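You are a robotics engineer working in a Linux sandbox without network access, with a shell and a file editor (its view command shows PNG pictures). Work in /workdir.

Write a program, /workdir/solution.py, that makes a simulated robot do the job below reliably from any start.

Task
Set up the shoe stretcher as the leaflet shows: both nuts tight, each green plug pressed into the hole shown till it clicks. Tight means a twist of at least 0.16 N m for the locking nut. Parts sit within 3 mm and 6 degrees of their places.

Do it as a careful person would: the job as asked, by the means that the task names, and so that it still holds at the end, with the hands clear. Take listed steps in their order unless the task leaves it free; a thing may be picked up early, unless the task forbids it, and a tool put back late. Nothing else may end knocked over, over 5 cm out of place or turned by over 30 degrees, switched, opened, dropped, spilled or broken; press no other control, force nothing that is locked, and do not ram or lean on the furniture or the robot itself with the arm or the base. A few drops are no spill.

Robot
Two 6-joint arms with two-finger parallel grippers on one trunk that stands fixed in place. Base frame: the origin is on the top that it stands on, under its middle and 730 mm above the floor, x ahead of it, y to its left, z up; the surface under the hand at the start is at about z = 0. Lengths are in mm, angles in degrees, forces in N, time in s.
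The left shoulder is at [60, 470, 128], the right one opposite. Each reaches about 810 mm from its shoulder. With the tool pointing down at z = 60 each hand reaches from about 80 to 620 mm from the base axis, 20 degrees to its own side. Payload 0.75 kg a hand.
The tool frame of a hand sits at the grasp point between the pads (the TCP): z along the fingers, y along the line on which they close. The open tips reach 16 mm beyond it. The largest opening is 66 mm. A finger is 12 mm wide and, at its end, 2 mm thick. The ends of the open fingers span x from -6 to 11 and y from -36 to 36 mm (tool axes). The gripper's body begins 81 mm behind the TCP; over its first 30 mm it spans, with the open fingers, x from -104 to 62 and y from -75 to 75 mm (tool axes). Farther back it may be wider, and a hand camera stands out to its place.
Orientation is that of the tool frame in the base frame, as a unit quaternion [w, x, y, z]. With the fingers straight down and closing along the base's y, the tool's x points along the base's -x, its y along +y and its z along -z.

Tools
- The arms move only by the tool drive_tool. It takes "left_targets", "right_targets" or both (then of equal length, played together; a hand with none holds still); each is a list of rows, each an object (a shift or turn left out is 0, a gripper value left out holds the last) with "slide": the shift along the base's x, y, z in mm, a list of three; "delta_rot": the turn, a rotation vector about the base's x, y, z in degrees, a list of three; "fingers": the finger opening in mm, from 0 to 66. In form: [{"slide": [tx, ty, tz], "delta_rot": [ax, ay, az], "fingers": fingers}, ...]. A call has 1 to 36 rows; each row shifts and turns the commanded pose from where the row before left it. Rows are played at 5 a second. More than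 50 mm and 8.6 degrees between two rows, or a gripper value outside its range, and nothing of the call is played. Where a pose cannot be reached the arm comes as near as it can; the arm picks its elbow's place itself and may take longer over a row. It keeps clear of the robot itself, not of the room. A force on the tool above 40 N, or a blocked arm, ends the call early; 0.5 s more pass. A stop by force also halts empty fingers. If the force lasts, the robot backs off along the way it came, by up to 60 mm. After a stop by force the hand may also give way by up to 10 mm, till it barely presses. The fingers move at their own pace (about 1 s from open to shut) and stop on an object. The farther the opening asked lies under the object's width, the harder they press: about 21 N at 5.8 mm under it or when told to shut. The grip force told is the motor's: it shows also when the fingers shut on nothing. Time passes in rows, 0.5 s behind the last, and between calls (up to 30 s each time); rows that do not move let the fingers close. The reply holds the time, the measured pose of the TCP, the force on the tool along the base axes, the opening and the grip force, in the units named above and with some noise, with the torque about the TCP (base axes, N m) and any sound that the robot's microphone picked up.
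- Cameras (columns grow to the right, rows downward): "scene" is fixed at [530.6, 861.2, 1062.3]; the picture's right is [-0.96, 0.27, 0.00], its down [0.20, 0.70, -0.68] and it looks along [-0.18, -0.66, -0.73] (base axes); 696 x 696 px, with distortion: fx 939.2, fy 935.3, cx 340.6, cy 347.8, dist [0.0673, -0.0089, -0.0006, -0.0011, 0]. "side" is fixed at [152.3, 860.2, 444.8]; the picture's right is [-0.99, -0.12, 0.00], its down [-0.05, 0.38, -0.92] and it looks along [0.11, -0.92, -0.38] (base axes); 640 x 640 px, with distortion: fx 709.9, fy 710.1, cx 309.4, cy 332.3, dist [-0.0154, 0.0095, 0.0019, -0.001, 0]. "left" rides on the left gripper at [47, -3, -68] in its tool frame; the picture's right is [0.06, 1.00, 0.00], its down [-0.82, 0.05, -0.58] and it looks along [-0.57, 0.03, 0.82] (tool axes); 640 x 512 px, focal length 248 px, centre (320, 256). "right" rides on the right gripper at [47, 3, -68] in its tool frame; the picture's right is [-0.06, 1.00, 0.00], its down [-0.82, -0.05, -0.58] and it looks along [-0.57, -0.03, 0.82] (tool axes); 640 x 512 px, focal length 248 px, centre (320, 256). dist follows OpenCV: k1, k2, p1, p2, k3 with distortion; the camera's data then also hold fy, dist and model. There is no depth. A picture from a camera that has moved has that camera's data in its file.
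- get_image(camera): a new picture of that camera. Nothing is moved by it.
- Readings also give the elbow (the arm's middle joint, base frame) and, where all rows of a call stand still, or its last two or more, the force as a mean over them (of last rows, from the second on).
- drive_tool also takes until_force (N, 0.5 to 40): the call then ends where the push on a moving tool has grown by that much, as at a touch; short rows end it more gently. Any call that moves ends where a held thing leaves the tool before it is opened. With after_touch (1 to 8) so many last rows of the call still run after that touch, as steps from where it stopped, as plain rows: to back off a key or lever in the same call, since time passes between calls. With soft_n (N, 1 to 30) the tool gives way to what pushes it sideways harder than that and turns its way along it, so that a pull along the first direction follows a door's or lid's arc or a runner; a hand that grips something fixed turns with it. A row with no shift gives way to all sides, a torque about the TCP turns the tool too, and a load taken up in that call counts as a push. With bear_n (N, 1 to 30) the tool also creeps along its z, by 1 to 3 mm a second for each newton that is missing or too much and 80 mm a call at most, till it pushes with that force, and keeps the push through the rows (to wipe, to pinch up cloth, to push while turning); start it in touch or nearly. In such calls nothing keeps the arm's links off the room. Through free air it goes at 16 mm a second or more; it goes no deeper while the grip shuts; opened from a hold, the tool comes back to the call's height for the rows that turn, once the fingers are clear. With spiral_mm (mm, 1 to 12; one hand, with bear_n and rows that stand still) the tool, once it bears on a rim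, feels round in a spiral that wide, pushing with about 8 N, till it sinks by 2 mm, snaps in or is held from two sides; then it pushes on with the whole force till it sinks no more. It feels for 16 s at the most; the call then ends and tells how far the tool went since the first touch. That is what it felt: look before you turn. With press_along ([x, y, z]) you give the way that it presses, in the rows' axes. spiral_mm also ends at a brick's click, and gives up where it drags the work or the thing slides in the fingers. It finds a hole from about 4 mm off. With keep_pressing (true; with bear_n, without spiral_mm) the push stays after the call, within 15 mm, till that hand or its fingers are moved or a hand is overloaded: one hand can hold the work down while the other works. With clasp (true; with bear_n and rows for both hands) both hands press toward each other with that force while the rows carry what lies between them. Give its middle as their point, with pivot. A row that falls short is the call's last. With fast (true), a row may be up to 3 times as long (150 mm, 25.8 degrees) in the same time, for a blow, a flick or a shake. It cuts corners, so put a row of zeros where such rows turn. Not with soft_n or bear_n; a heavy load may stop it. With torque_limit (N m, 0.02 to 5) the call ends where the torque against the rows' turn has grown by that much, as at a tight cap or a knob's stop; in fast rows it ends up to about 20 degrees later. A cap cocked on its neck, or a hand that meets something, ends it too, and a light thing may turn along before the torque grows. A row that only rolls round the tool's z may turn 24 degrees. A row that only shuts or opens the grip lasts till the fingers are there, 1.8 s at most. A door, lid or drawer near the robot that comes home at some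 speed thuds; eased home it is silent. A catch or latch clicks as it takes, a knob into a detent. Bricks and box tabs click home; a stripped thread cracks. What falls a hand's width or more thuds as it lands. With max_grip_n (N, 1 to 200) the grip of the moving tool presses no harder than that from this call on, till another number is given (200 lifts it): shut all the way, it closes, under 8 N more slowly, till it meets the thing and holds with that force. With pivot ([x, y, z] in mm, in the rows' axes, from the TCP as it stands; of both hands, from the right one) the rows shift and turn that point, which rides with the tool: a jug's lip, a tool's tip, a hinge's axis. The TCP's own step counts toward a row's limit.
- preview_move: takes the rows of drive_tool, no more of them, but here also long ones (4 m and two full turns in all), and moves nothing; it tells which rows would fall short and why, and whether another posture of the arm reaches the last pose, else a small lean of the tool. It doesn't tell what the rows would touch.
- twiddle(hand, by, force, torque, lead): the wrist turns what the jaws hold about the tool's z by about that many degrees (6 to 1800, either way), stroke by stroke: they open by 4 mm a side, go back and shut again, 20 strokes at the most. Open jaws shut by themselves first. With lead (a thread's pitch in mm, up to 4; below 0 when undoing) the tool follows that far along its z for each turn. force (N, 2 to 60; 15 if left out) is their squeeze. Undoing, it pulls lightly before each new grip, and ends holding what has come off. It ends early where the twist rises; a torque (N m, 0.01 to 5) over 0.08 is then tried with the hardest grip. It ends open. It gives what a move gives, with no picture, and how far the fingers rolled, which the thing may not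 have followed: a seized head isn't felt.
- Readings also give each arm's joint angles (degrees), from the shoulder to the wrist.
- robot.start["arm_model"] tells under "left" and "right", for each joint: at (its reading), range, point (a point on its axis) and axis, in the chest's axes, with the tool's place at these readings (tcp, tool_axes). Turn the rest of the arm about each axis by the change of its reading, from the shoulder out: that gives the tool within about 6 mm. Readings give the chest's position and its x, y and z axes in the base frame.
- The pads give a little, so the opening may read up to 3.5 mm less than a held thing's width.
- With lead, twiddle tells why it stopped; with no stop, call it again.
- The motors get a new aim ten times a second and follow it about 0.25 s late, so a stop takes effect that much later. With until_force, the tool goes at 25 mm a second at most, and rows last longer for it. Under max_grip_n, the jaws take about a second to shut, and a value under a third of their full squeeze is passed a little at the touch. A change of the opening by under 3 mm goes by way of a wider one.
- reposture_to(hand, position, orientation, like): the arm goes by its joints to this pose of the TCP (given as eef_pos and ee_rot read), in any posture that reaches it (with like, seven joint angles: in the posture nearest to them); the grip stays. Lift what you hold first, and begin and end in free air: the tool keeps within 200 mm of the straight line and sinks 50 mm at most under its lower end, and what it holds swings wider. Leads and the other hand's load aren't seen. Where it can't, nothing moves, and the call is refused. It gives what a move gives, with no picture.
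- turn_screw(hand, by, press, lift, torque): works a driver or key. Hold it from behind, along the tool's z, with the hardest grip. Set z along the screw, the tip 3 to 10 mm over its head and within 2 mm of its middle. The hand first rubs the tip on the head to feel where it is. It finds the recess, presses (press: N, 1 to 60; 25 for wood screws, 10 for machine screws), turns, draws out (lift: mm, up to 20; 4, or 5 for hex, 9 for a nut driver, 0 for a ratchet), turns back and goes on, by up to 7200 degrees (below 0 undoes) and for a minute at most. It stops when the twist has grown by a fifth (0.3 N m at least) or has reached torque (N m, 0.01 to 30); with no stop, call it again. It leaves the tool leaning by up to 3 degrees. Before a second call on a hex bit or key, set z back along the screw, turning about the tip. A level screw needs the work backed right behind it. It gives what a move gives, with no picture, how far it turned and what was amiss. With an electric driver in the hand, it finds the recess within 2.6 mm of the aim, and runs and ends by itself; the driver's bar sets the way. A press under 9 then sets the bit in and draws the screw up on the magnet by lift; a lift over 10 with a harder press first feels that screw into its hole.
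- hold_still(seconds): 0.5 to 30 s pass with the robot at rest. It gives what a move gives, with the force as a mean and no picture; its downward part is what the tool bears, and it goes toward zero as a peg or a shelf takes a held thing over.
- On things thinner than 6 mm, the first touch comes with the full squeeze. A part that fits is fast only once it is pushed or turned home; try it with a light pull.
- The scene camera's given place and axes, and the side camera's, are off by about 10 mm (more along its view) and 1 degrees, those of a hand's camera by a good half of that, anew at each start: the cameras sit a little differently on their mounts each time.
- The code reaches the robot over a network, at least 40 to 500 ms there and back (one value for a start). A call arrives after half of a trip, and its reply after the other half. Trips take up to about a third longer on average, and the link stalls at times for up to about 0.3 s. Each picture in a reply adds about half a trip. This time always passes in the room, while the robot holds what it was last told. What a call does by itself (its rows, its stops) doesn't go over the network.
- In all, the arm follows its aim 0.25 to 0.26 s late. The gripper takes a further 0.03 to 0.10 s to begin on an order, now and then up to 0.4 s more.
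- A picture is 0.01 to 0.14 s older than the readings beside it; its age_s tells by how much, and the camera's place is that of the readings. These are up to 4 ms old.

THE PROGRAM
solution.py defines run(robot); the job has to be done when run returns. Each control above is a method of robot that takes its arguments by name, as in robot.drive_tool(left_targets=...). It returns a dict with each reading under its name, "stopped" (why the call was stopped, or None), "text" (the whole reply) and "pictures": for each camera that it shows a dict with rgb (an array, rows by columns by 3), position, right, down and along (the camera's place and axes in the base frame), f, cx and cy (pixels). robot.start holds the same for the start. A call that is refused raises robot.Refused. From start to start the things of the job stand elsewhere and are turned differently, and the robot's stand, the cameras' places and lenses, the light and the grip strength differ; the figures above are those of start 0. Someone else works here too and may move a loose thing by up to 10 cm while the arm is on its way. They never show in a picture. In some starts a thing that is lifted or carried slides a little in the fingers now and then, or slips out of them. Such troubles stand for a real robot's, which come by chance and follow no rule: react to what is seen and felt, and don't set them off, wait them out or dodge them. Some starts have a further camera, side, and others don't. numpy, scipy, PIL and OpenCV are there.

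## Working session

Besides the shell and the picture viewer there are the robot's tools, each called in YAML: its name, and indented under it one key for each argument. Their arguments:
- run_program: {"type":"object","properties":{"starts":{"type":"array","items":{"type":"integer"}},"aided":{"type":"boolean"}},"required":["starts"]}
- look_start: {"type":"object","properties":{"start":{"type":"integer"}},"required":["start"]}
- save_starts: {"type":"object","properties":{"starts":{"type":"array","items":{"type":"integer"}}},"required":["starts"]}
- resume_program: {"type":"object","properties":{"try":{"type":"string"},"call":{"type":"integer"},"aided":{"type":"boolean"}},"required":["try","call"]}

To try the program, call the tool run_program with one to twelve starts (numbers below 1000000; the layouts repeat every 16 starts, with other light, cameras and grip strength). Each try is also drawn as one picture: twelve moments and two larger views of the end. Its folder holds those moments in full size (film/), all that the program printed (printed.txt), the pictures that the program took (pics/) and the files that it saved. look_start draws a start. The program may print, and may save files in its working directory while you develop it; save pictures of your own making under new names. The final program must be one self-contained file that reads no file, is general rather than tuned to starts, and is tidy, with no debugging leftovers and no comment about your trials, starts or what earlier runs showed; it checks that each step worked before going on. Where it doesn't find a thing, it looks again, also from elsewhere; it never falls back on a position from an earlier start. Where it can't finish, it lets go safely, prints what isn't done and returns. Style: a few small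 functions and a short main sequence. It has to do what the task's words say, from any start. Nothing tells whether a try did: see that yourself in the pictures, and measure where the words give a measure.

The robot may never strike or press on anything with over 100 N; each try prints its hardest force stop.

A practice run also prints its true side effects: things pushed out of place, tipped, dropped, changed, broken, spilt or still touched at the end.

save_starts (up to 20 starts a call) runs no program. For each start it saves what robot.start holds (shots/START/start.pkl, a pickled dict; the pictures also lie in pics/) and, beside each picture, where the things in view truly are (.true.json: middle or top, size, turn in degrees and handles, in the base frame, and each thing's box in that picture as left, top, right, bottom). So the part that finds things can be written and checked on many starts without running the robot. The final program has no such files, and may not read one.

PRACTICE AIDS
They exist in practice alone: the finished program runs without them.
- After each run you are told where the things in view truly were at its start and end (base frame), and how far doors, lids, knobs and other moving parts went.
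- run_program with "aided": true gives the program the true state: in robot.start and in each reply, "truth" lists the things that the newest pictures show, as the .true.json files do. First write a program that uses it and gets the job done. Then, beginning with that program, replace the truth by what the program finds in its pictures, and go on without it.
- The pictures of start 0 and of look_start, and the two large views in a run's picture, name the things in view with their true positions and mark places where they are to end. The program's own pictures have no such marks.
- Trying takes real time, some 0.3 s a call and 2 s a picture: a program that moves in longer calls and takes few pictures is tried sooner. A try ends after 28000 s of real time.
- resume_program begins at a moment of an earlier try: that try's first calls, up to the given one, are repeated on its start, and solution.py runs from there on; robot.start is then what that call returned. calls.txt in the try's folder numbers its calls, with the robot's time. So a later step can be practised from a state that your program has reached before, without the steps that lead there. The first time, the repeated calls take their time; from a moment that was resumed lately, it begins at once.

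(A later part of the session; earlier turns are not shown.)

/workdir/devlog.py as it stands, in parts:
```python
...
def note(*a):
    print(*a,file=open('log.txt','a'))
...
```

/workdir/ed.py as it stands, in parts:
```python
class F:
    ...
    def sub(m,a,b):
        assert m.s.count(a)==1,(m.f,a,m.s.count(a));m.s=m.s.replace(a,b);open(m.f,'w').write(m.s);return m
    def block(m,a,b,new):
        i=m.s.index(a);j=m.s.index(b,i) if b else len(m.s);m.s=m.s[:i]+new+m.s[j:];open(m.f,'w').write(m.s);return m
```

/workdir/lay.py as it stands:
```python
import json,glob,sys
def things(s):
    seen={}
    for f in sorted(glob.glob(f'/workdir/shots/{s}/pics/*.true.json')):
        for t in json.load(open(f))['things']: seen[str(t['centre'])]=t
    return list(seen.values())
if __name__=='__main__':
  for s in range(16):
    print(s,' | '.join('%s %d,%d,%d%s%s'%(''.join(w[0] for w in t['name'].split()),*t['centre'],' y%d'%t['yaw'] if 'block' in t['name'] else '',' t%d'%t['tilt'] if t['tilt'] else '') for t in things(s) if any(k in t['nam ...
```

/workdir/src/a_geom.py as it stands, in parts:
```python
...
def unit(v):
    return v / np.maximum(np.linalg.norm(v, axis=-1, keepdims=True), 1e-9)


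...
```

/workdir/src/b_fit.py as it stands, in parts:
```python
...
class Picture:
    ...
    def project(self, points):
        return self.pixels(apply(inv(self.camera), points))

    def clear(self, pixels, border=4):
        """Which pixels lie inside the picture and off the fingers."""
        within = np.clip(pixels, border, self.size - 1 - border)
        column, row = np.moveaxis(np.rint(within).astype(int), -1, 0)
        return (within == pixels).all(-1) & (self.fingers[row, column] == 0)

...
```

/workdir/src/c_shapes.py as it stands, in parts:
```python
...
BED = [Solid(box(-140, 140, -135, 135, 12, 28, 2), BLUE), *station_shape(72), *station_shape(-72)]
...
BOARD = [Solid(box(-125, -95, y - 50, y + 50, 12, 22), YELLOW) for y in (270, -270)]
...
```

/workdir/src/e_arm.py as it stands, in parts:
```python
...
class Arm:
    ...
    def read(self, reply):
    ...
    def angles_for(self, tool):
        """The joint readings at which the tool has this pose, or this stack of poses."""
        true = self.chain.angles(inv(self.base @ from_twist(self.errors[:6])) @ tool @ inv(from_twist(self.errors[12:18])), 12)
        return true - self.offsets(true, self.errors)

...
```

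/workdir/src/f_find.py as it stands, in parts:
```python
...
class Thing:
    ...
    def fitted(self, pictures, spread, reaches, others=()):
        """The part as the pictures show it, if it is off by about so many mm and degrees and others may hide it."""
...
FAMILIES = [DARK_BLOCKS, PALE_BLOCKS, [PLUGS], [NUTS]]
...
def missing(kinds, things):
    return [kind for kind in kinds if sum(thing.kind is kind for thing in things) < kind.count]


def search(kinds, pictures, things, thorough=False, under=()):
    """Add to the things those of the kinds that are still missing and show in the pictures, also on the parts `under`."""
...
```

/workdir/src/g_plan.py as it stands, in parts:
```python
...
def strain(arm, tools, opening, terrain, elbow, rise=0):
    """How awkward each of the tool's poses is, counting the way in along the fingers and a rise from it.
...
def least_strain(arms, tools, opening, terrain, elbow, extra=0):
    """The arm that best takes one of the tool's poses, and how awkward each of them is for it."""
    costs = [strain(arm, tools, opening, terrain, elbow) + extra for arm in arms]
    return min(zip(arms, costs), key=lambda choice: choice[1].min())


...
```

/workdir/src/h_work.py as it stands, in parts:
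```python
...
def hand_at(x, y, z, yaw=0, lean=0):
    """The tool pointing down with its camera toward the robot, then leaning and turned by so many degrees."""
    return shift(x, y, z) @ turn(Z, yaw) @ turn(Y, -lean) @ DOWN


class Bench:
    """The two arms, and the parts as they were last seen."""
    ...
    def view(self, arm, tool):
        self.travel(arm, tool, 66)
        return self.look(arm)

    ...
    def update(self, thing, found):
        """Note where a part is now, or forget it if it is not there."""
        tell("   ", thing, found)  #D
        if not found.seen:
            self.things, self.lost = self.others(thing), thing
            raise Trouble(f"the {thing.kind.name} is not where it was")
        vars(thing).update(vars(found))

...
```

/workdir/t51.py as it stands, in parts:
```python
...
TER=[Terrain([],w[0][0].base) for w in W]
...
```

```bash
cd /workdir && cat src/h_work.py
```

```text
# ---------------------------------------------------------------- moving about and looking

def hand_at(x, y, z, yaw=0, lean=0):
    """The tool pointing down with its camera toward the robot, then leaning and turned by so many degrees."""
    return shift(x, y, z) @ turn(Z, yaw) @ turn(Y, -lean) @ DOWN


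class Bench:
    """The two arms, and the parts as they were last seen."""

    def __init__(self, robot):
        self.arms, self.things, self.busy = [Arm(robot, "left", 1), Arm(robot, "right", -1)], [], None
        self.landmarks, self.lost = BED + BOARD, None

    def others(self, thing):
        return [other for other in self.things if other is not thing]

    def terrain(self, without=None):
        return Terrain(self.others(without), self.arms[0].base)

    def park(self, arm):
        self.travel(arm, arm.base @ hand_at(300, 470 * arm.side, 260))

    def travel(self, arm, goal, opening=None):
        """Rise, cross over at the least height that clears everything, and come down to the goal."""
        if self.busy not in (None, arm):
            self.park(self.busy)
        self.busy, arm.wanted = arm, goal
        terrain, points = self.terrain(), hand_points(max(arm.opening, opening or 0))
        if arm.held:
            points = np.vstack([points, apply(arm.held.pose, arm.held.kind.skin)])
        near = np.linalg.norm(difference(arm.tool, goal)) < 60
        routes = []
        for level in (0, 72, 90, 112, 140, 180, 230)[0 if near else 1:]:
            rises = [max(0, level - apply(T, points)[:, 2].min()) for T in (arm.tool, goal)]
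            ends = [shift(z=rise) @ T for rise, T in zip(rises, (arm.tool, goal))]
            path = np.array([arm.tool_at(angles, arm.errors) for angles in np.linspace(*arm.angles_for(np.array(ends)), 30)])
            routes.append((min(terrain.room(apply(path, points)).min(), 7 if near else 13), rises, ends))
        room, rises, ends = max(routes, key=lambda route: route[0])
        if room < 5: note("      TIGHT ROUTE %.0f" % room, np.round(rises), arm.tool[:3, 3].round(), goal[:3, 3].round())  #D
        stopped = rises[0] > 2 and arm.line(ends[0])
        stopped = stopped or arm.swing_to(ends[1], fingers=opening) or rises[1] > 2 and arm.line(goal)
        if stopped:
            raise Trouble(stopped)

    def look(self, arm, landmarks=None):
        """A picture whose pose is known from the landmarks in it. If the bed has slid on the board, it alone counts."""
        screens = [(thing.kind.body, thing.pose) for thing in self.things]
        if arm.held:
            screens.append((arm.held.kind.body, arm.tool @ arm.held.pose))
        picture = arm.picture()
        before = picture.camera  #D
        fit = first = arm.locate(picture, landmarks or self.landmarks, screens)
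        for size in (2, 6):
            if fit.support < 0.5 and fit.count > 100:
                note("      relocate %.2f %d" % (fit.support, fit.count))  #D
                arm.doubt(size)
                fit = arm.locate(picture, BED, screens)
        if not landmarks and first.support < 0.5 and fit.support > 0.7 and fit.count > 100:
            note("      BED ALONE")  #D
            self.landmarks = BED
        looked(arm, picture, fit, before)  #D
        picture.located = fit.support > 0.5
        return picture

    def view(self, arm, tool):
        self.travel(arm, tool, 66)
        return self.look(arm)

    def calibrate(self):
        """Find the bed with each arm, and learn from it what the arm's readings are worth."""
        for arm in self.arms:
            arm.line(shift(z=max(0, 250 - arm.tool[2, 3])) @ arm.tool, fingers=66)
            arm.swing_to(hand_at(300, 470 * arm.side, 260))
        for arm in self.arms:
            for x, y, yaw in ((300, 110, 0), (340, 60, -30), (260, 200, 30), (300, 110, 60)):
                arm.swing_to(hand_at(x, y * arm.side, 290, yaw * arm.side, -8))
                picture = arm.picture()
                if arm.find_mount(picture) and arm.find_bed(picture):
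                    break
            else:
                raise Trouble(f"the {arm.name} hand does not find the bed")
            for x, y, z, yaw, lean in ((-70, 60, 170, 50, 10), (-20, 130, 160, -70, -10), (-20, 170, 170, -170, 10)):
                arm.swing_to(hand_at(x, y * arm.side, z, yaw * arm.side, lean))
                self.look(arm)
            arm.swing_to(arm.base @ hand_at(300, 470 * arm.side, 260))

    def rounds(self, lost):
        """Rounds of viewpoints: over the place of a lost part, over the whole table, and from its far side."""
        arms = sorted(self.arms, key=lambda arm: arm is not self.busy)
        if lost:
            x, y = np.clip(lost.middle[:2], (-150, -410), (90, 410))
            arm = min(arms, key=lambda arm: abs(apply(arm.base, arm.chain.shoulder)[1] - y))
            yield [(arm, hand_at(x + ahead, y, 230, yaw * arm.side)) for ahead, yaw in ((-20, 0), (20, -150))]
        for points in (((-150, 110, 250, 0, -8), (60, 130, 250, 0, 0), (60, 390, 250, 0, 0), (-130, 370, 250, 0, -8)),
                       ((-130, 140, 200, -150, 0), (110, 200, 210, -150, 10), (110, 430, 200, -150, 0), (-100, 330, 200, -150, 0))):
            yield [(arm, hand_at(x, y * arm.side, z, yaw * arm.side, lean)) for arm in arms for x, y, z, yaw, lean in points]
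            arms.reverse()

    def survey(self):
        """Look from more and more places, till all the parts are known."""
        pictures, lost, self.lost = [], self.lost, None
        for number, viewpoints in enumerate(self.rounds(lost)):
            for arm, tool in viewpoints:
                with contextlib.suppress(Trouble):
                    pictures.append(self.view(arm, tool))
            if lost and pictures and not number:
                again = lost.fitted(pictures, (3, 3, 3, 4, 4, 4), (10, 6, 4, 2.5), self.things)
                self.things += [again] * bool(again.support > 0.85)
            thorough = bool(lost or number)
            for kinds in FAMILIES:
                if missing(kinds, self.things):
                    search(kinds, pictures, self.things, thorough)
                if missing(kinds, self.things) and thorough and kinds[0].round:
                    search(kinds, pictures, self.things, under=[thing for thing in self.things if not thing.kind.round])
            note("  survey", number, [(t.kind.name, *t.middle.round().tolist(), int(t.tilt), round(float(t.support), 2)) for t in self.things if not lost or t.kind is lost.kind])  #D
            if not any(missing(kinds, self.things) for kinds in FAMILIES):
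                break

    def update(self, thing, found):
        """Note where a part is now, or forget it if it is not there."""
        tell("   ", thing, found)  #D
        if not found.seen:
            self.things, self.lost = self.others(thing), thing
            raise Trouble(f"the {thing.kind.name} is not where it was")
        vars(thing).update(vars(found))

    def refit(self, thing, pictures, spread, reaches):
        self.update(thing, thing.fitted(pictures, spread, reaches, self.others(thing)))

    def close_views(self, thing, count):
        """Close pictures of a part, from sides that are free and far apart."""
        terrain, ways = self.terrain(thing), np.array(list(itertools.product(range(0, 360, 20), (40, 25), (-10, 0, 10, 20), (0, 70))))
        tools = np.array([shift(*thing.middle) @ turn(Z, yaw) @ turn(Y, -slant) @ shift(z=160 + thing.kind.size / 4 + farther)
                          @ turn(Y, slant - lean) @ DOWN @ shift(-47, 0, 68) for yaw, slant, lean, farther in ways])
        sights = thing.middle + np.linspace(0.12, 0.8, 12)[:, None] * (apply(tools, [(47, 0, -68)]) - thing.middle)
        extra = 20 * (terrain.room(sights).min(1) < 3) + (40 - ways[:, 1]) / 4 + ways[:, 3] / 8
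        arm, costs = least_strain(self.arms, shift(z=-15) @ tools, 66, terrain, 35, extra)
        yaws, chosen = np.radians(ways[:, 0]), []
        while len(chosen) < count and np.isfinite(costs.min()):
            chosen.append(costs.argmin())
            costs = costs + 30 * np.maximum(np.cos(yaws - yaws[chosen[-1]]) + 0.3, 0) ** 2
        if not chosen:
            raise Trouble(f"the {thing.kind.name} is out of reach")
        chosen.sort(key=lambda k: arm.angles_for(tools[k])[5] * -np.sign(arm.angles[5]))
        return [self.view(arm, tools[k]) for k in chosen]

    def inspect(self, thing):
        """Look closely at a part from several sides, to tell how it lies."""
        if not thing.kind.round:
            return self.refit(thing, self.close_views(thing, 2), (4, 4, 4, 4, 4, 4), (12, 7, 4, 2.5))
        ground = heights_with([other for other in self.things if not other.kind.round])[cells_of(thing.middle)]
        place = np.r_[thing.middle[:2], min(ground, thing.middle[2] - 5)]
        self.update(thing, way_of_lying(thing.kind, self.close_views(thing, 3), place, self.others(thing)))


# ---------------------------------------------------------------- handling the parts

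THREAD, STROKE, NUT_GRIP = 2160, 315, NUTS.grips[0]
PECKS = [(0, 0), (0, 0), (1.4, 0), (-1.4, 0), (0, 1.4), (0, -1.4), (1, 1), (-1, -1), (1, -1), (-1, 1)]


def pick(bench, thing, arm, grip, grasp):
    """Grip the part and lift it a little."""
    kind = thing.kind
    bench.travel(arm, thing.pose @ grasp @ shift(z=-45), grip.opening)
    arm.doubt()
    for back in (15, 0):
        before = thing.pose
        bench.refit(thing, [bench.look(arm)], (4, 4, 1, 1.5, 1.5, 4), (12, 7, 4, 2.5))
        if np.linalg.norm(difference(before, thing.pose)) > 10:
            raise Trouble(f"the {kind.name} has moved")
        arm.settle(np.eye(4), thing.pose @ grasp @ shift(z=-back), 1.2 + back / 5)
    note("    at", difference(thing.pose @ grasp, arm.tool).round(1))  #D
    arm.grip(0)
    note("    shut", difference(thing.pose @ grasp, arm.tool).round(1), state(arm))  #D
    if not -4.5 < arm.opening - grip.width < 2.5:
        arm.grip(grip.opening)
        raise Trouble(f"the grip missed the {kind.name}")
    bench.things.remove(thing)
    for each in bench.arms:
        each.clicked = False
    held = inv(arm.tool) @ thing.pose
    arm.held = Thing(kind, shift(y=-apply(held, grip.point)[1]) @ held)
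    if arm.line(shift(z=25) @ arm.tool, 0.5):
        raise Trouble(f"the {kind.name} does not come along")


def aim(bench, arm, goal):
    """Look at the held part and at where it is to go. Returns whether both were seen."""
    if not arm.holding:
        raise Trouble(f"the {arm.held.kind.name} slipped out")
    picture = bench.look(arm, BED if goal.caught else None)
    in_hand = copy.copy(picture)
    in_hand.camera = arm.mount
    held = arm.held.fitted([in_hand], (1, 0.5, 1, 1, 2, 1), (5, 3, 2.5))
    slid = arm.held.fitted([in_hand], (3, 1, 3, 2, 6, 2), (14, 8, 4, 2.5))
    held = slid if slid.support > held.support + 0.03 else held
    tell_held(arm, picture, goal, held)  #D
    if held.seen:
        arm.held = held
    if goal.anchor:
        carried = Thing(held.kind, picture.camera @ inv(arm.mount) @ arm.held.pose)
        block = max((goal.anchor.thing.fitted([picture], spread, reaches, [carried]) for spread, reaches in
                     (((1, 1, 0.3, 0.3, 0.3, 0.7), (4, 2.5)), ((4, 4, 0.3, 0.3, 0.3, 2), (14, 8, 4, 2.5)))), key=lambda fit: fit.support)
        if block.seen:
            bench.update(goal.anchor.thing, block)
        return held.seen and block.seen
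    return held.seen and picture.located or not goal.caught


def seat(bench, arm, goal):
    """Lower the held part until the goal has caught it; where it meets an edge, lift it and aim again."""
    bench.travel(arm, shift(z=goal.clear + 20) @ goal.pose @ inv(arm.held.pose))
    arm.doubt()
    doubts = 0
    for offset in PECKS:
        seen, gap = aim(bench, arm, goal), np.inf
        if arm.settle(arm.held.pose, shift(z=goal.clear + 7) @ goal.pose, 2.5) and (aim(bench, arm, goal) or seen):
            gap = arm.lower(arm.held.pose, shift(*offset) @ goal.pose, goal.caught, 12)
            note("    peck", offset, "gap %.1f" % gap, state(arm))  #D
            if gap < goal.caught + 1.5 or not goal.caught:
                if goal.caught and not goal.kind.round:
                    arm.line(goal.pose @ inv(arm.held.pose), 0.25)
                    note("    down", difference(goal.pose, arm.tool @ arm.held.pose).round(1), state(arm))  #D
                return
        doubts += gap > goal.clear + 4
        arm.line(shift(z=goal.clear + 16 - (arm.tool @ arm.held.pose - goal.pose)[2, 3]) @ arm.tool, 0.4)
        if doubts > 1:
            break
    raise Trouble(f"the {goal.kind.name} does not go in")


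def release(bench, arm, goal):
    """Let go, draw back, and see where the part has come to rest."""
    thing, arm.held = Thing(goal.kind, goal.pose), None
    bench.things.append(thing)
    arm.grip(arm.opening + 9)
    arm.line(arm.tool @ shift(z=-40), 0.5)
    arm.grip(66)
    bench.refit(thing, [bench.look(arm, BED if goal.caught else None)], (2, 2, 3, 2, 2, 3), (12, 7, 4, 2.5))
    return thing


def recover(bench):
    """Bring the busy arm clear, and set down whatever it still holds."""
    arm = bench.busy
    if arm.held:
        arm.grip(0)
    if arm.held and arm.holding:
        kind, terrain = arm.held.kind, bench.terrain()
        places = np.array(rests(kind, terrain, kind.ups[:3]))
        costs = strain(arm, places @ inv(arm.held.pose), arm.opening + 12, terrain, 45) + REGRASP * (1 - places[:, 2, 2])
        goal = Goal(kind, places[costs.argmin()])
        seat(bench, arm, goal)
        release(bench, arm, goal)
        return
    if arm.held:
        bench.lost, arm.held = Thing(arm.held.kind, arm.tool @ arm.held.pose), None
    if arm.tool[2, 3] < 150:
        arm.line(arm.tool @ shift(z=-40), 0.5)


def leaning_tools(point, tool_point):
    """Poses that put a point of the tool at a point of the bed, upright or leaning, and their leans."""
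    ways = list(itertools.product(range(0, 360, 15), range(-24, 25, 2)))
    return (np.array([shift(*point) @ hand_at(0, 0, 0, yaw, lean) @ shift(*-np.array(tool_point)) for yaw, lean in ways]),
            np.array([lean for _, lean in ways]))


def stroke(arm, quick):
    """Turn the nut: so far quickly and lightly gripped, and the rest of the way in small steps with the hardest grip.
    Returns whether it has come tight."""
    end = arm.roll + STROKE
    if quick > 20:
        arm.grip(0, 10)
        if abs(arm.opening - NUT_GRIP.width) > 4:
            raise Trouble("the grip missed the locking nut")
        arm.spin(quick, 20)
        note("      spun", arm.tool[:3, 3].round(1), "twist %.2f" % arm.twist, state(arm))  #D
    if quick < STROKE / 2:
        arm.grip(0)
        while arm.roll < end - 3:
            arm.spin(3 if arm.twist < 0.15 else 1, 3)
            note("      final", "spin %.1f lag %.1f twist %.2f" % (arm.angles[5], arm.side * (arm.angles - arm.aim)[5], arm.twist), arm.tool[:3, 3].round(1), state(arm))  #D
            if arm.twist > max(0.3, 0.0125 * arm.squeeze):
                return True
    return False


def tighten(bench, goal):
    """Run the nut down its thread stroke by stroke, until it is tight."""
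    tools, leans = leaning_tools(apply(goal.pose, (0, 0, 12)), (0, 0, 12))
    arm, costs = least_strain(bench.arms, shift(z=-6) @ tools, NUT_GRIP.opening, bench.terrain(goal.thing), 30, (leans / 3) ** 2)
    tool = tools[costs.argmin()]
    tool = tool @ turn(Z, arm.side * arm.angles_for(tool)[5] - 160)
    note("  tighten", arm.name, "lean", leans[costs.argmin()], arm.angles_for(tool).round())  #D
    for roll in (170, 0):
        bench.travel(arm, tool @ shift(z=-30) @ turn(Z, roll), NUT_GRIP.opening)
        arm.doubt()
        bench.look(arm, BED)
    axis = inv(from_twist(arm.errors[12:18]))
    arm.settle(axis, tool, 3)
    for _ in range(12):
        arm.steady(axis, shift(z=-7 * min(goal.turned / THREAD, 1)) @ tool)
        note("    stroke", round(goal.turned))  #D
        start = arm.roll
        try:
            tight = stroke(arm, min(THREAD - 40 - goal.turned, STROKE))
        finally:
            goal.turned += arm.roll - start
            arm.grip(NUT_GRIP.opening)
        if tight:
            note("    turned", round(goal.turned))  #D
            arm.line(arm.tool @ shift(z=-35))
            nut = Thing(NUTS, shift(z=-5) @ goal.pose).fitted([bench.look(arm, BED)], (0.5, 0.5, 3, 1, 1, 1), (8, 4, 2.5))
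            tell("   ", goal.thing, nut)  #D
            if nut.pose[2, 3] < goal.pose[2, 3] - 3.5:
                return
            break
        arm.spin(arm.side * arm.aim[5] - 160, 23.5)
        bench.look(arm, BED)
    raise Trouble("the locking nut does not come tight")


def press(bench, goal):
    """Press the plug all the way home with the nearly shut fingertips; it clicks on the way."""
    tips = shift(3.5, 0, 16.3)
    for again in range(3):
        tools, leans = leaning_tools(apply(goal.pose, (0, 0, 21.3)), tips[:3, 3])
        arm, costs = least_strain(bench.arms, tools, 6, bench.terrain(goal.thing), 55, (leans / 6) ** 2)
        tool = tools[costs.argmin()]
        bench.travel(arm, shift(z=30) @ tool, 50)
        check(bench, goal, [bench.look(arm, BED)])
        top = pose(tool[:3, :3], apply(goal.pose, (0, 0, 21.3)))
        arm.grip(6)
        arm.settle(tips, shift(z=10) @ top, 2.5)
        gap = arm.lower(tips, top, -8, 25)
        note("    pressed", [a.clicked for a in bench.arms], "gap %.1f" % gap)  #D
        arm.line(shift(z=30) @ arm.tool, 0.5)
        arm.grip(50)
        check(bench, goal, [bench.look(arm, BED)])
        if any(each.clicked for each in bench.arms) or again and gap < 0.5:
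            return
    raise Trouble("the plug does not click")


def check(bench, goal, pictures):
    """See that a plug stands in its hole, and where its block is."""
    bench.refit(goal.anchor.thing, pictures, (1, 1, 0.5, 0.4, 0.4, 0.7), (4, 2.5))
    bench.refit(goal.thing, pictures, (1.5, 1.5, 2, 2, 2, 1), (7, 4, 2.5))
    note("    plug at", twist_of(inv(goal.pose) @ goal.thing.pose).round(1)[:3])  #D
    if not goal.holds(goal.thing):
        raise Trouble("the plug is not in its hole")
```

```bash
cd /workdir && cat src/i_main.py devlog.py; cat t51.py; cat dv.py; cat ed.py
```

```text
# ---------------------------------------------------------------- the job

def leaflet():
    """The goals in the leaflet's order: heel blocks, nuts, toe blocks, plugs."""
    stations = ((72, PALE_BLOCKS), (-72, DARK_BLOCKS))
    heels = [Goal(blocks[0], shift(95, y, 40), 54, 32) for y, blocks in stations]
    nuts = [Goal(NUTS, shift(95, y, 87), 7, 2.5) for y, _ in stations]
    toes, plugs = [], []
    for y, blocks in stations:
        for kind, length, bulge in ((blocks[1], 140, -np.sign(y)), (blocks[2], 120, np.sign(y))):
            toes.append(Goal(kind, shift(10, y + 9 * bulge, 40), 8, 3))
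            plugs.append(Goal(PLUGS, shift(*toe_holes(length, bulge)[int(bulge > 0)]) @ shift(z=-7), 7, 3.5, toes[-1]))
    return heels + nuts[::-1] + toes + plugs[::-1]


def bring(bench, thing, goal, loose):
    """Carry the part one move nearer to its goal; where there is no other way, the fingers may brush loose neighbours.
    Returns the part as it is seen afterwards."""
    for brush in (0, 3, 6):
        others = [Thing(other.kind, shift(*brush * unit((other.middle - thing.middle)[:2])) @ other.pose) if other in loose else other
                  for other in bench.others(thing)]
        if move := plan(bench.arms, thing, goal, others):
            arm, grip, grasp, target = move
            note("  move t%.0f" % SPY[0].t, goal.kind.name, arm.name, np.round(PLANNED, 1), thing.middle.round(), "->", target.pose[:3, 3].round(), "tilt %.0f" % thing.tilt)  #D
            pick(bench, thing, arm, grip, grasp)
            goal.turned = 0
            seat(bench, arm, target)
            return release(bench, arm, target)
    bench.inspect(thing)
    raise Trouble(f"the {thing.kind.name} cannot be gripped")


def advance(bench, goal, goals):
    """Take the next step toward a goal: find its part, carry it one move nearer, and make it fast once it is there."""
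    goal.thing, goal.done = None, False
    loose = [thing for thing in bench.things if all(thing is not other.thing for other in goals)]
    parts = [thing for thing in loose if thing.kind is goal.kind]
    if bench.lost or not parts:
        return bench.survey()
    thing = max(parts, key=lambda part: (goal.near(part), part.middle[1] * goal.pose[1, 3]))
    if not goal.holds(thing) and (goal.kind.round or goal.near(thing) or thing.tilt > 30):
        bench.inspect(thing)
    if not goal.holds(thing):
        thing = bring(bench, thing, goal, loose)
    if goal.holds(thing):
        goal.thing = thing
        if goal.kind.round:
            (tighten if goal.kind is NUTS else press)(bench, goal)
        goal.done = True
        note("GOAL", goal.kind.name, "t%.0f" % SPY[0].t)  #D
        for arm in bench.arms:
            arm.mishaps.clear()


def still_open(bench, goals):
    """The goals from the first one on that is not met."""
    return list(itertools.dropwhile(lambda goal: goal.done and goal.thing in bench.things and goal.holds(goal.thing), goals))


def achieve(bench, goals):
    """Work through the goals in their order. After any trouble the hand lets go and draws back before it goes on."""
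    troubled = False
    while remaining := still_open(bench, goals):
        goal = remaining[0]
        goal.tries += 1
        if goal.tries > 24:
            raise Trouble(f"the {goal.kind.name} cannot be fitted")
        try:
            if troubled:
                recover(bench)
                troubled = False
                if goal.anchor:
                    bench.inspect(goal.anchor.thing)
            else:
                checkpoint(bench, goals)  #D
                advance(bench, goal, goals)
        except Trouble as trouble:
            note("  TROUBLE", trouble)  #D
            troubled = True
            bench.busy.mishaps.append(bench.busy.wanted)


def review(bench, goals):
    """Look once more at each plug and its block."""
    note("REVIEW t%.0f" % SPY[0].t)  #D
    for goal in goals[::-1]:
        if goal.anchor:
            with contextlib.suppress(Trouble):
                check(bench, goal, bench.close_views(goal.thing, 1))


def stand_clear(bench):
    """Let go safely of whatever is held, and take the hand away."""
    for step in (recover, recover, lambda bench: bench.park(bench.busy)) if bench.busy else ():
        with contextlib.suppress(Trouble):
            step(bench)


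def run(robot):
    robot = Spy(robot)  #D
    if RESUME and robot.start["time_s"] > 1:  #D
        return dev_resume(robot)  #D
    bench, goals = Bench(robot), leaflet()
    try:
        bench.calibrate()
        bench.survey()
        achieve(bench, goals)
        review(bench, goals)
        achieve(bench, goals)
    except Trouble as trouble:
        print("Giving up:", trouble)
    stand_clear(bench)
    remaining = [goal.kind.name for goal in still_open(bench, goals)]
    print("Not done: " + ", ".join(remaining) if remaining else "The shoe stretcher is set up.")
    note("END t%.0f cpu %.0f" % (SPY[0].t, time.process_time()), remaining)  #D


import os, pickle, time, traceback
np.set_printoptions(precision=2, suppress=True, linewidth=200)
PARTS={'long pale':(140,-1),'short pale':(120,1),'long dark':(140,1),'short dark':(120,-1)}
SPY=[];NPIC=[0]
def note(*a):
    print(*a,file=open('log.txt','a'))
def looked(arm,picture,fit,before):
    NPIC[0]+=1
    moving=abs(arm.angles-arm.before_picture).max()
    if fit.support<.6 or moving>.3 or np.linalg.norm(difference(before,picture.camera)[:3])>3: note('      look#%d %s sup %.2f n %d'%(NPIC[0],arm.name,fit.support,fit.count),difference(before,picture.camera).round(1),'moving %.2f'%moving)
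    pickle.dump(dict(n=NPIC[0],hand=arm.name,gain=arm.gain,camera=picture.camera,mount=arm.mount,opening=arm.opening,tool=arm.tool,angles=arm.angles,held=arm.held and (arm.held.kind.name,arm.held.pose),truth=SPY[0].truth,bed=SPY[0].bed,call=SPY[0].n,images=SPY[0].images,support=fit.support),open('looks.pkl','ab'))
def truth_bed(truth):
    t=[t for t in truth if 'bed' in t['name']]
    return shift(t[0]['centre'][0],t[0]['centre'][1],0)@turn(Z,t[0]['yaw']+90) if t else None
def versus(thing):
    S=SPY[0]
    if not S.truth: return ''
    P=apply(thing.pose,thing.kind.skin);c=apply(thing.pose,(thing.kind.skin.min(0)+thing.kind.skin.max(0))/2)
    C=[(apply(inv(S.bed),t['centre'])-c,t) for t in S.truth if thing.kind.name in t['name']]
    if not C: return '| unseen'
    d,t=min(C,key=lambda x:np.linalg.norm(x[0]))
    return '| true %s t%d'%(d.round(1),t['tilt'])+(' y%d'%t['yaw'] if 'plug' not in t['name'] else '')
def tell(pre,old,new):
    note(pre,'#%d %s sup %.2f at %s t%.0f d %s'%(NPIC[0],new.kind.name,new.support,new.pose[:3,3].round(1),new.tilt,(difference(old.pose,new.pose) if not new.kind.round else new.middle-old.middle).round(1)),versus(new))
def tell_held(arm,picture,goal,held):
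    T=picture.camera@inv(arm.mount)@held.pose
    note('    #%d held sup %.2f d %s off %s'%(NPIC[0],held.support,difference(arm.held.pose,held.pose).round(1),difference(goal.pose,T).round(1)),versus(Thing(held.kind,T)))
def state(a):
    r=a.reply;return 'open %.1f grip %.1f F %s'%(a.opening,r[a.name+'_grasp_force'],np.array(r[a.name+'_force']))
class Spy:
    def __init__(m,robot):
        m.r=robot;m.start=robot.start;m.Refused=robot.Refused;m.truth=robot.start.get('truth');m.n=0;m.t=0;m.images=0;m.bed=m.truth and truth_bed(m.truth);SPY[:]=[m]
    def __getattr__(m,name):
        def call(**k):
            m.n+=1
            try: r=getattr(m.r,name)(**k)
            except m.Refused as e: note('   REFUSED',name,e);raise
            m.t=r.get('time_s',m.t)
            if m.t>CAP or os.path.exists('/workdir/STOP'): raise TimeoutError('dev cap')
            if name=='get_image':
                m.truth=r.get('truth');m.images+=1
                if m.truth and truth_bed(m.truth) is not None: m.bed=truth_bed(m.truth)
            else:
                extra=' | '.join(l for l in r['text'].split('\n') if l.strip() and not l.startswith(('left_','right_','time_s','chest','left joints allow','right joints allow','stops so far')))
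                if extra: note('   [%d %s t%.0f] %s'%(m.n,name,r.get('time_s',0),extra[:200]))
            return r
        return call

CAP=2300;RESUME=None;UNTIL=99
def checkpoint(bench,goals):
    th=lambda t:(t.kind.name,t.pose,t.support)
    d=dict(arms=[{a:b for a,b in vars(arm).items() if a not in('robot','chain','held')} for arm in bench.arms],things=[th(t) for t in bench.things],busy=bench.arms.index(bench.busy),bed=bench.landmarks is BED,lost=bench.lost and th(bench.lost),
           goals=[[i for i,t in enumerate(bench.things) if t is g.thing] for g in goals],state=[(g.done,g.turned) for g in goals],n=SPY[0].n,truthbed=SPY[0].bed)
    pickle.dump(d,open('check%d.pkl'%SPY[0].n,'wb'));note('CHECK call',SPY[0].n,'cpu %.0f'%time.process_time())
def dev_resume(robot):
    d=pickle.load(open(RESUME,'rb'));K={k.name:k for f in FAMILIES for k in f};bench=Bench.__new__(Bench);bench.arms=[];robot.n=d['n'];robot.bed=d['truthbed']
    for a in d['arms']:
        arm=Arm.__new__(Arm);vars(arm).update(a,robot=robot,chain=Chain(a['side']),held=None);bench.arms.append(arm)
    mk=lambda n,T,s:Thing(K[n],T,s)
    bench.things=[mk(*t) for t in d['things']];bench.busy=bench.arms[d['busy']];bench.lost=d['lost'] and mk(*d['lost']);bench.landmarks=BED if d['bed'] else BED+BOARD;goals=leaflet()
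    for g,i,st in zip(goals,d['goals'],d['state']): g.thing=bench.things[i[0]] if i else None;g.done,g.turned=st
    dev_work(bench,goals)
def dev_work(bench,goals):
    achieve(bench,goals[:UNTIL]);review(bench,goals[:UNTIL]);achieve(bench,goals[:UNTIL]);stand_clear(bench)
from dv import *
import t42
W=[t42.world(s) for s in (2,0,4)]
arm=W[0][0][1];p0=Picture(dict(rgb=np.zeros((512,640,3),'u1'),f=247.7,cx=320,cy=256));p0.fingers=p0.covered([apply(inv(arm.mount),c) for c in finger_clouds(66)],22)
G=np.stack(np.meshgrid(np.arange(-270,200,12.),np.arange(-570,40,12.),[12.],indexing='ij'),-1)[:,:,0]
ok=np.hypot(G[...,0]+290,G[...,1]+415)>130
TER=[Terrain([],w[0][0].base) for w in W]
def cover(v):
    T=hand_at(v[0],-v[1],v[2],-v[3],v[4]);p0.camera=T@arm.mount;s=unit(G-p0.camera[:3,3])[...,2];d=np.linalg.norm(G-p0.camera[:3,3],axis=-1)
    return p0.clear(p0.project(G),25)*np.clip((-s-.55)/.3,0,1)*np.clip(380/d,0,1)
def feas(v):
    return all(np.isfinite(strain(w[0][i],hand_at(v[0],v[1]*sd,v[2],v[3]*sd,v[4])[None],66,t,30))[0] for w,t in zip(W,TER) for i,sd in ((1,-1),))
def show(V):
    c=np.max([cover(v) for v in V],0);print(V,[feas(v) for v in V],'min %.2f mean %.2f holes %.3f'%(c[ok].min(),c[ok].mean(),(c[ok]<.3).mean()));return cv2.resize((c*ok*255).astype('u1')[::-1,::-1],None,fx=6,fy=6,interpolation=0)
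A=((-150, 110, 250, 0, -8), (60, 130, 250, 0, 0), (60, 390, 250, 0, 0), (-130, 370, 250, 0, -8));B=((-130, 140, 200, -150, 0), (110, 200, 210, -150, 10), (110, 430, 200, -150, 0), (-100, 330, 200, -150, 0))
ims=[show(A),show(B)]
rng=np.random.default_rng(0)
def score(C):
    c=np.max(C,0)[ok];return -((1-c)**3).mean()
for V,yl in ((list(A)+[(-50,450,230,0,0)],(-40,40)),(list(B)+[(0,450,200,-150,0)],(-160,-110))):
    V=[np.array(v) for v in V];C=[cover(v) if feas(v) else 0*cover(v) for v in V]
    for it in range(2500):
        k=rng.integers(5);v=V[k]+rng.integers(-3,4,5)*[10,10,10,10,4]*(rng.random(5)<.5);v[2]=np.clip(v[2],180,260);v[3]=np.clip(v[3],*yl);v[4]=np.clip(v[4],-12,12)
        C2=C[:k]+[cover(v)]+C[k+1:]
        if score(C2)>score(C) and feas(v): V[k]=v;C=C2
    ims.append(show([tuple(v.tolist()) for v in V]))
cv2.imwrite('/tmp/m.png',np.hstack([np.pad(i,3,constant_values=128) for i in ims]))
import os
os.environ['OPENBLAS_NUM_THREADS']='1'
import glob,pickle,json,time,sys
for _f in sorted(glob.glob('/workdir/src/[a-y]_*.py')): exec(compile(open(_f).read(),_f,'exec'))
from mont import mont
np.set_printoptions(precision=2, suppress=True, linewidth=200)
def camT(p): return pose(Rotation.from_matrix(np.array([p['right'],p['down'],p['along']],float).T).as_matrix(),p['position'])
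def toolT(r,h):
    q=r[h+'_ee_rot'];return pose(Rotation.from_quat([*q[1:],q[0]]).as_matrix(),r[h+'_eef_pos'])
def loadpic(f):
    d=json.load(open(f+'.json'));d['rgb']=cv2.imread(f+'.png')[...,::-1];return d
def draw(pic,items,s=1.0,pad=20,crop=False,gamma=.75):
    """items: (shape, seen_as[, screens])"""
    U=[pic.pixels(apply(it[1],outline(pic,it[0],it[1],it[2] if len(it)>2 else (),3000)[0])) for it in items]
    im=(255*np.clip(pic.rgb[...,::-1]/255,0,1)**gamma).astype('u1');x0=y0=0
    if crop is not False:
        A=np.vstack(U) if crop is True else np.array(crop)
        if len(A):
            c=(A.min(0)+A.max(0))/2;r=int(min((A.max(0)-A.min(0)).max()/2+pad,255));x0,y0=np.clip(c-r,0,pic.size-2*r).astype(int);im=im[y0:y0+2*r,x0:x0+2*r]
    if s>20: s=s/im.shape[1]
    c=cv2.resize(im,None,fx=s,fy=s,interpolation=cv2.INTER_CUBIC)
    for k,uv in enumerate(U):
        for p in (uv-[x0,y0]+.5)*s-.5: cv2.circle(c,tuple(np.round(p*8).astype(int)),5,[(255,0,255),(255,255,0),(0,0,255),(0,255,255)][k%4],-1,cv2.LINE_AA,3)
    return c
def views(run,s):
    out=[]
    for v in pickle.load(open(f'/workdir/runs/{run:03d}_start{s}/log.pkl','rb')):
        if 'rgb' not in v: continue
        p=Picture(dict(rgb=v['rgb'],f=247.7,cx=320,cy=256),v.get('gain',1.0));p.camera=v['camera'];p.fingers=np.unpackbits(v['fingers']).reshape(512,640);v['pic']=p;out.append(v)
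    return out
def crop(p,centre,r,w=400,gamma=.8):
    c=apply(inv(p.camera),centre);uv=p.pixels(c);k=r/c[2]*p.f;s=w/(2*k)
    M=np.array([[s,0,w/2-s*uv[0]],[0,s,w/2-s*uv[1]]]);im=(255*np.clip(p.rgb[...,::-1]/255,0,1)**gamma).astype('u1')
    return cv2.warpAffine(im,M,(w,w),flags=cv2.INTER_CUBIC)[::-1,::-1].copy()
KINDS={k.name:k for f in FAMILIES for k in f};KINDS['bunion plug']=PLUGS
def looks(run,s):
    out=[];d=f'/workdir/runs/{run:03d}_start{s}';f=open(d+'/looks.pkl','rb');F=sorted((x[:-4] for x in glob.glob(d+'/pics/*.png') if '/000_' not in x),key=lambda x:int(x.split('/')[-1].split('_')[0]))
    while True:
        try: v=pickle.load(f)
        except EOFError: return out
        v['file']=F[v['images']-1];out.append(v)
def lookpic(v):
    p=Picture(loadpic(v['file']),v['gain']);p.camera=v['camera'];p.fingers=p.covered([apply(inv(v['mount']),c) for c in finger_clouds(v['opening'])],3);return p
def true_pose(t,bed):
    k=KINDS[t['name']];c=(0,0,8) if k is NUTS else (0,0,11) if k is PLUGS else (2.5,0,20) if 'heel' in k.name else (k.middle[0],np.sign(k.middle[1])*18.5,26)
    return inv(bed)@shift(*t['centre'])@turn(Z,t['yaw']+90)@shift(*-np.array(c))
def note(*a): pass
def loadcheck(f):
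    d=pickle.load(open(f,'rb'));bench=Bench.__new__(Bench);bench.arms=[]
    for a in d['arms']:
        arm=Arm.__new__(Arm);vars(arm).update(a,robot=None,chain=Chain(a['side']),held=None);arm.mishaps=[];bench.arms.append(arm)
    bench.things=[Thing(KINDS[n],T,s) for n,T,s in d['things']];bench.busy=bench.arms[d['busy']];bench.lost=None;bench.landmarks=BED+BOARD;goals=leaflet()
    bench.bed=d['truthbed']
    for g,i in zip(goals,d['goals']): g.thing=bench.things[i[0]] if i else None
    return bench,goals
class F:
    def __init__(m,f): m.f=f;m.s=open(f).read()
    def sub(m,a,b):
        assert m.s.count(a)==1,(m.f,a,m.s.count(a));m.s=m.s.replace(a,b);open(m.f,'w').write(m.s);return m
    def block(m,a,b,new):
        i=m.s.index(a);j=m.s.index(b,i) if b else len(m.s);m.s=m.s[:i]+new+m.s[j:];open(m.f,'w').write(m.s);return m
```

```bash
cd /workdir && cat t42.py && cat > t52.py <<'E'
exec(open('t51.py').read().split('A=((')[0])
A=[(-130,40,250,0,-12),(80,120,260,0,12),(60,350,260,-20,-8),(0,460,260,0,-12),(-140,360,260,10,-12)]
B=[(-120,60,260,-140,-12),(60,160,260,-160,-12),(160,430,260,-110,-12),(-70,490,260,-110,0),(-200,220,260,-110,-12)]
for v in A+B:
    r=[]
    for w,t in zip(W,TER):
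        for i,sd in ((0,1),(1,-1)):
            T=hand_at(v[0],v[1]*sd,v[2],v[3]*sd,v[4]);a=w[0][i].angles_for(T)
            r.append('%5.1f e%3.0f'%(strain(w[0][i],T[None],66,t,30)[0],a[2]))
    print(v,r)
E
python3 t52.py
```

```text
# Monte Carlo: things displaced by up to 100 mm -> can they be gripped?
from dv import *
from lay import things as layout
def truth_bed(truth):
    t=[t for t in truth if 'bed' in t['name']]
    return shift(t[0]['centre'][0],t[0]['centre'][1],0)@turn(Z,t[0]['yaw']+90)
class R_:
    Refused=KeyError
    def reposture_to(s,**k): raise KeyError
def world(s):
    R=R_();R.start=pickle.load(open(f'shots/{s}/start.pkl','rb'));L=layout(s);bed=truth_bed(L)
    arms=[Arm(R,'left',1),Arm(R,'right',-1)]
    for a in arms: a.base=inv(bed)
    things=[]
    for t in L:
        if t['name'] in KINDS:
            k=KINDS[t['name']];T=true_pose(t,bed)
            if t['tilt']==139: t['tilt']=168;T[0,3]=179
            if k.round and t['tilt']>5: T=k.resting(turn(Y,t['tilt'])[:3,2],np.random.RandomState(s).uniform(0,360),np.r_[T[:2,3],FLOOR[cells_of(T[:3,3])]])
            things.append(Thing(k,T))
    return arms,things
if __name__=='__main__':
  rng=np.random.default_rng(int(sys.argv[1]));stat={};GAP=float(sys.argv[2])
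  for s in range(16):
    arms,things=world(s);goals=leaflet();t0=time.process_time();out=''
    for g in goals:
        th=max([t for t in things if t.kind is g.kind and all(t is not h.thing for h in goals)],key=lambda t:g.pose[1,3]*t.middle[1]);things.remove(th)
        ter=Terrain(things,arms[0].base);m=plan(arms,th,g,things);out+=' %s%.0f%s'%(m[0].name[0],PLANNED[0],"'"*PLANNED[4]) if m else ' NONE'
        for n in range(3):
            for _ in range(200):
                d=rng.uniform(20,100);a=rng.uniform(0,6.28);T=shift(d*np.cos(a),d*np.sin(a))@th.pose
                P=apply(T,th.kind.skin);h=cv2.dilate(ter.heights[0],disc(int(GAP)))[cells_of(P)];h0=ter.heights[0][cells_of(P)]
                if np.ptp(h0)<1 and h.max()<=h0.max()<20: break
            else: continue
            T=shift(z=h0.max()-P[:,2].min())@T;m=plan(arms,Thing(th.kind,T),g,things)
            key=th.kind.name.split()[-2] if 'block' in th.kind.name else th.kind.name
            stat.setdefault(key,[]).append(-1 if not m else PLANNED[4])
            if not m: out+=' [%s %s]'%(key,Thing(th.kind,T).middle.round())
        g.thing=Thing(g.kind,g.pose);things.append(g.thing)
    print(s,'%.0fs'%(time.process_time()-t0),out,flush=True)
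  print({k:(len(v),np.bincount(np.array(v)+1)) for k,v in stat.items()})
(-130, 40, 250, 0, -12) ['  inf e 48', '  0.2 e 52', '  inf e 23', '  0.2 e 69', '  inf e 23', '  0.2 e 81']
(80, 120, 260, 0, 12) ['  inf e 42', '  0.2 e 46', '  inf e 23', '  0.2 e 61', '  inf e 23', '  0.2 e 71']
(60, 350, 260, -20, -8) ['  0.1 e 74', '  0.1 e 75', '  0.1 e 68', '  0.1 e 78', '  inf e 60', '  0.1 e 80']
(0, 460, 260, 0, -12) ['  0.2 e 91', '  0.2 e 91', '  0.2 e 89', '  0.2 e 90', '  0.2 e 86', '  0.2 e 88']
(-140, 360, 260, 10, -12) ['  0.2 e110', '  0.2 e111', '  0.2 e106', '  0.2 e113', '  0.2 e100', '  0.2 e114']
(-120, 60, 260, -140, -12) ['  inf e 53', '  0.2 e 57', '  inf e 23', '  0.2 e 72', '  inf e 23', '  0.2 e 85']
(60, 160, 260, -160, -12) ['  0.3 e 57', '  0.3 e 59', '  inf e 38', '  0.3 e 71', '  inf e 23', '  0.4 e 79']
(160, 430, 260, -110, -12) ['  0.3 e 60', '  0.3 e 61', '  0.3 e 55', '  0.3 e 63', '  0.3 e 48', '  0.3 e 63']
(-70, 490, 260, -110, 0) ['  0.1 e109', '  0.2 e109', '  0.1 e109', '  0.2 e107', '  0.1 e107', '  0.2 e104']
(-200, 220, 260, -110, -12) ['  0.2 e 96', '  0.2 e 98', '  0.2 e 86', '  0.2 e106', '  0.2 e 74', '  0.2 e113']
```

```bash
cd /workdir && python3 - <<'E'
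from ed import F
f=F('src/h_work.py')
f.block('    def rounds(self, lost):','    def update(self, thing, found):','''    def viewpoints(self, points):
        """For each point the arm that gets highest over it, and its pose; those of the busy arm first."""
        terrain, drops, chosen = self.terrain(), np.arange(0, 100, 15), []
        for x, y, yaw, lean in points:
            tools = np.array([hand_at(x, y, 260 - drop, yaw, lean) for drop in drops])
            arm, costs = least_strain(self.arms, tools, 66, terrain, 35, drops / 15)
            chosen += [(arm, tools[costs.argmin()])] * int(np.isfinite(costs.min()))
        return sorted(chosen, key=lambda choice: choice[0] is not self.busy)

    def survey(self):
        """Look from more and more places till all the parts are known: over the place of a lost part, over the whole
        table, and from its far side. Each survey looks from other places than the one before."""
        pictures, lost, self.lost = [], self.lost, None
        rounds = [np.r_[points, points * (1, -1, -1, 1)] + self.scatter * self.random.uniform(-1, 1, (10, 4)) for points in SURVEY]
        self.scatter = np.array([30, 30, 25, 0])
        if lost:
            x, y = np.clip(lost.middle[:2], (-150, -450), (90, 450))
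            rounds.insert(0, [(x - 20, y, 0, 0), (x + 20, y, -150 * np.sign(y), 0)])
        for number, points in enumerate(rounds):
            for arm, tool in self.viewpoints(points):
                with contextlib.suppress(Trouble):
                    pictures.append(self.view(arm, tool))
            if lost and pictures and not number:
                again = lost.fitted(pictures, (3, 3, 3, 4, 4, 4), (10, 6, 4, 2.5), self.things)
                self.things += [again] * bool(again.support > 0.85)
            thorough = bool(lost or number)
            for kinds in FAMILIES:
                if missing(kinds, self.things):
                    search(kinds, pictures, self.things, thorough)
                if missing(kinds, self.things) and thorough and kinds[0].round:
                    search(kinds, pictures, self.things, under=[thing for thing in self.things if not thing.kind.round])
            note("  survey", number, [(t.kind.name, *t.middle.round().tolist(), int(t.tilt), round(float(t.support), 2)) for t in self.things if not lost or t.kind is lost.kind])  #D
            if not any(missing(kinds, self.things) for kinds in FAMILIES):
                break

''')
f.sub('''def hand_at(x, y, z, yaw=0, lean=0):''','''SURVEY = np.array([[(-130, 40, 0, -12), (80, 120, 0, 12), (60, 350, -20, -8), (-140, 360, 10, -12), (0, 460, 0, -12)],
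                   [(-200, 220, -110, -12), (-120, 60, -140, -12), (60, 160, -160, -12), (160, 430, -110, -12), (-70, 490, -110, 0)]])


def hand_at(x, y, z, yaw=0, lean=0):''')
f.sub('''        self.landmarks, self.lost = BED + BOARD, None
''','''        self.landmarks, self.lost, self.scatter, self.random = BED + BOARD, None, 0, np.random.default_rng(0)
''')
g=F('devlog.py')
g.sub("bench.landmarks=BED if d['bed'] else BED+BOARD;","bench.landmarks=BED if d['bed'] else BED+BOARD;bench.scatter=np.array([30,30,25,0]);bench.random=np.random.default_rng(1);")
E
cat > t52.py <<'E'
exec(open('t51.py').read().split('G=np.stack')[0])
G=np.stack(np.meshgrid(np.arange(-270,200,12.),np.arange(-570,570,12.),[12.],indexing='ij'),-1)[:,:,0]
def cover(T):
    p0.camera=T@arm.mount;s=unit(G-p0.camera[:3,3])[...,2];d=np.linalg.norm(G-p0.camera[:3,3],axis=-1)
    return p0.clear(p0.project(G),25)*np.clip((-s-.55)/.3,0,1)*np.clip(380/d,0,1)
ims=[]
for arms,things in W:
    b=Bench.__new__(Bench);b.arms=arms;b.things=[];b.busy=None;row=[]
    for pts in SURVEY:
        V=b.viewpoints(np.r_[pts,pts*(1,-1,-1,1)]);print([(a.name[0],*T[:3,3].round().astype(int).tolist(),int(a.angles_for(T)[5])) for a,T in V])
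        c=np.max([cover(T) for a,T in V],0);row.append(np.pad(cv2.resize((c*255).astype('u1')[::-1,::-1],None,fx=5,fy=5,interpolation=0),3,constant_values=128))
    ims.append(np.hstack(row))
cv2.imwrite('/tmp/m.png',np.vstack(ims))
E
python3 t52.py
```

```text
[('l', -130, 40, 230, 67), ('l', 80, 120, 245, 45), ('l', 60, 350, 260, 0), ('l', -140, 360, 260, 40), ('l', 0, 460, 260, 2), ('r', -130, -40, 245, 67), ('r', 80, -120, 260, 44), ('r', 60, -350, 260, -1), ('r', -140, -360, 260, 38), ('r', 0, -460, 260, 0)]
[('l', -200, 220, 260, -35), ('l', -120, 60, 245, -69), ('l', 60, 160, 260, -115), ('l', 160, 430, 260, -101), ('l', -70, 490, 260, -113), ('r', -200, -220, 260, -36), ('r', -120, -60, 260, -70), ('r', 60, -160, 260, -116), ('r', 160, -430, 260, -102), ('r', -70, -490, 260, -116)]
[('r', -130, 40, 215, 68), ('l', 80, 120, 185, 50), ('l', 60, 350, 260, 6), ('l', -140, 360, 260, 51), ('l', 0, 460, 260, 11), ('r', -130, -40, 260, 64), ('r', 80, -120, 260, 40), ('r', 60, -350, 260, -9), ('r', -140, -360, 260, 25), ('r', 0, -460, 260, -8)]
[('l', -200, 220, 260, -33), ('r', -120, 60, 260, -148), ('l', 60, 160, 230, -111), ('l', 160, 430, 260, -95), ('l', -70, 490, 260, -100), ('r', -200, -220, 260, -39), ('r', -120, -60, 260, -71), ('r', 60, -160, 260, -120), ('r', 160, -430, 260, -108), ('r', -70, -490, 260, -128)]
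[('r', -130, 40, 260, 66), ('l', 60, 350, 245, 12), ('l', -140, 360, 260, 58), ('l', 0, 460, 260, 19), ('r', -130, -40, 260, 59), ('r', 80, -120, 260, 36), ('r', 60, -350, 260, -16), ('r', -140, -360, 260, 9), ('r', 0, -460, 260, -16)]
[('l', -200, 220, 260, -32), ('r', -120, 60, 260, -149), ('l', 60, 160, 170, -107), ('l', 160, 430, 260, -90), ('l', -70, 490, 260, -88), ('r', -200, -220, 260, -44), ('r', -120, -60, 260, -74), ('r', 60, -160, 260, -125), ('r', 160, -430, 260, -115), ('r', -70, -490, 260, -139)]
```

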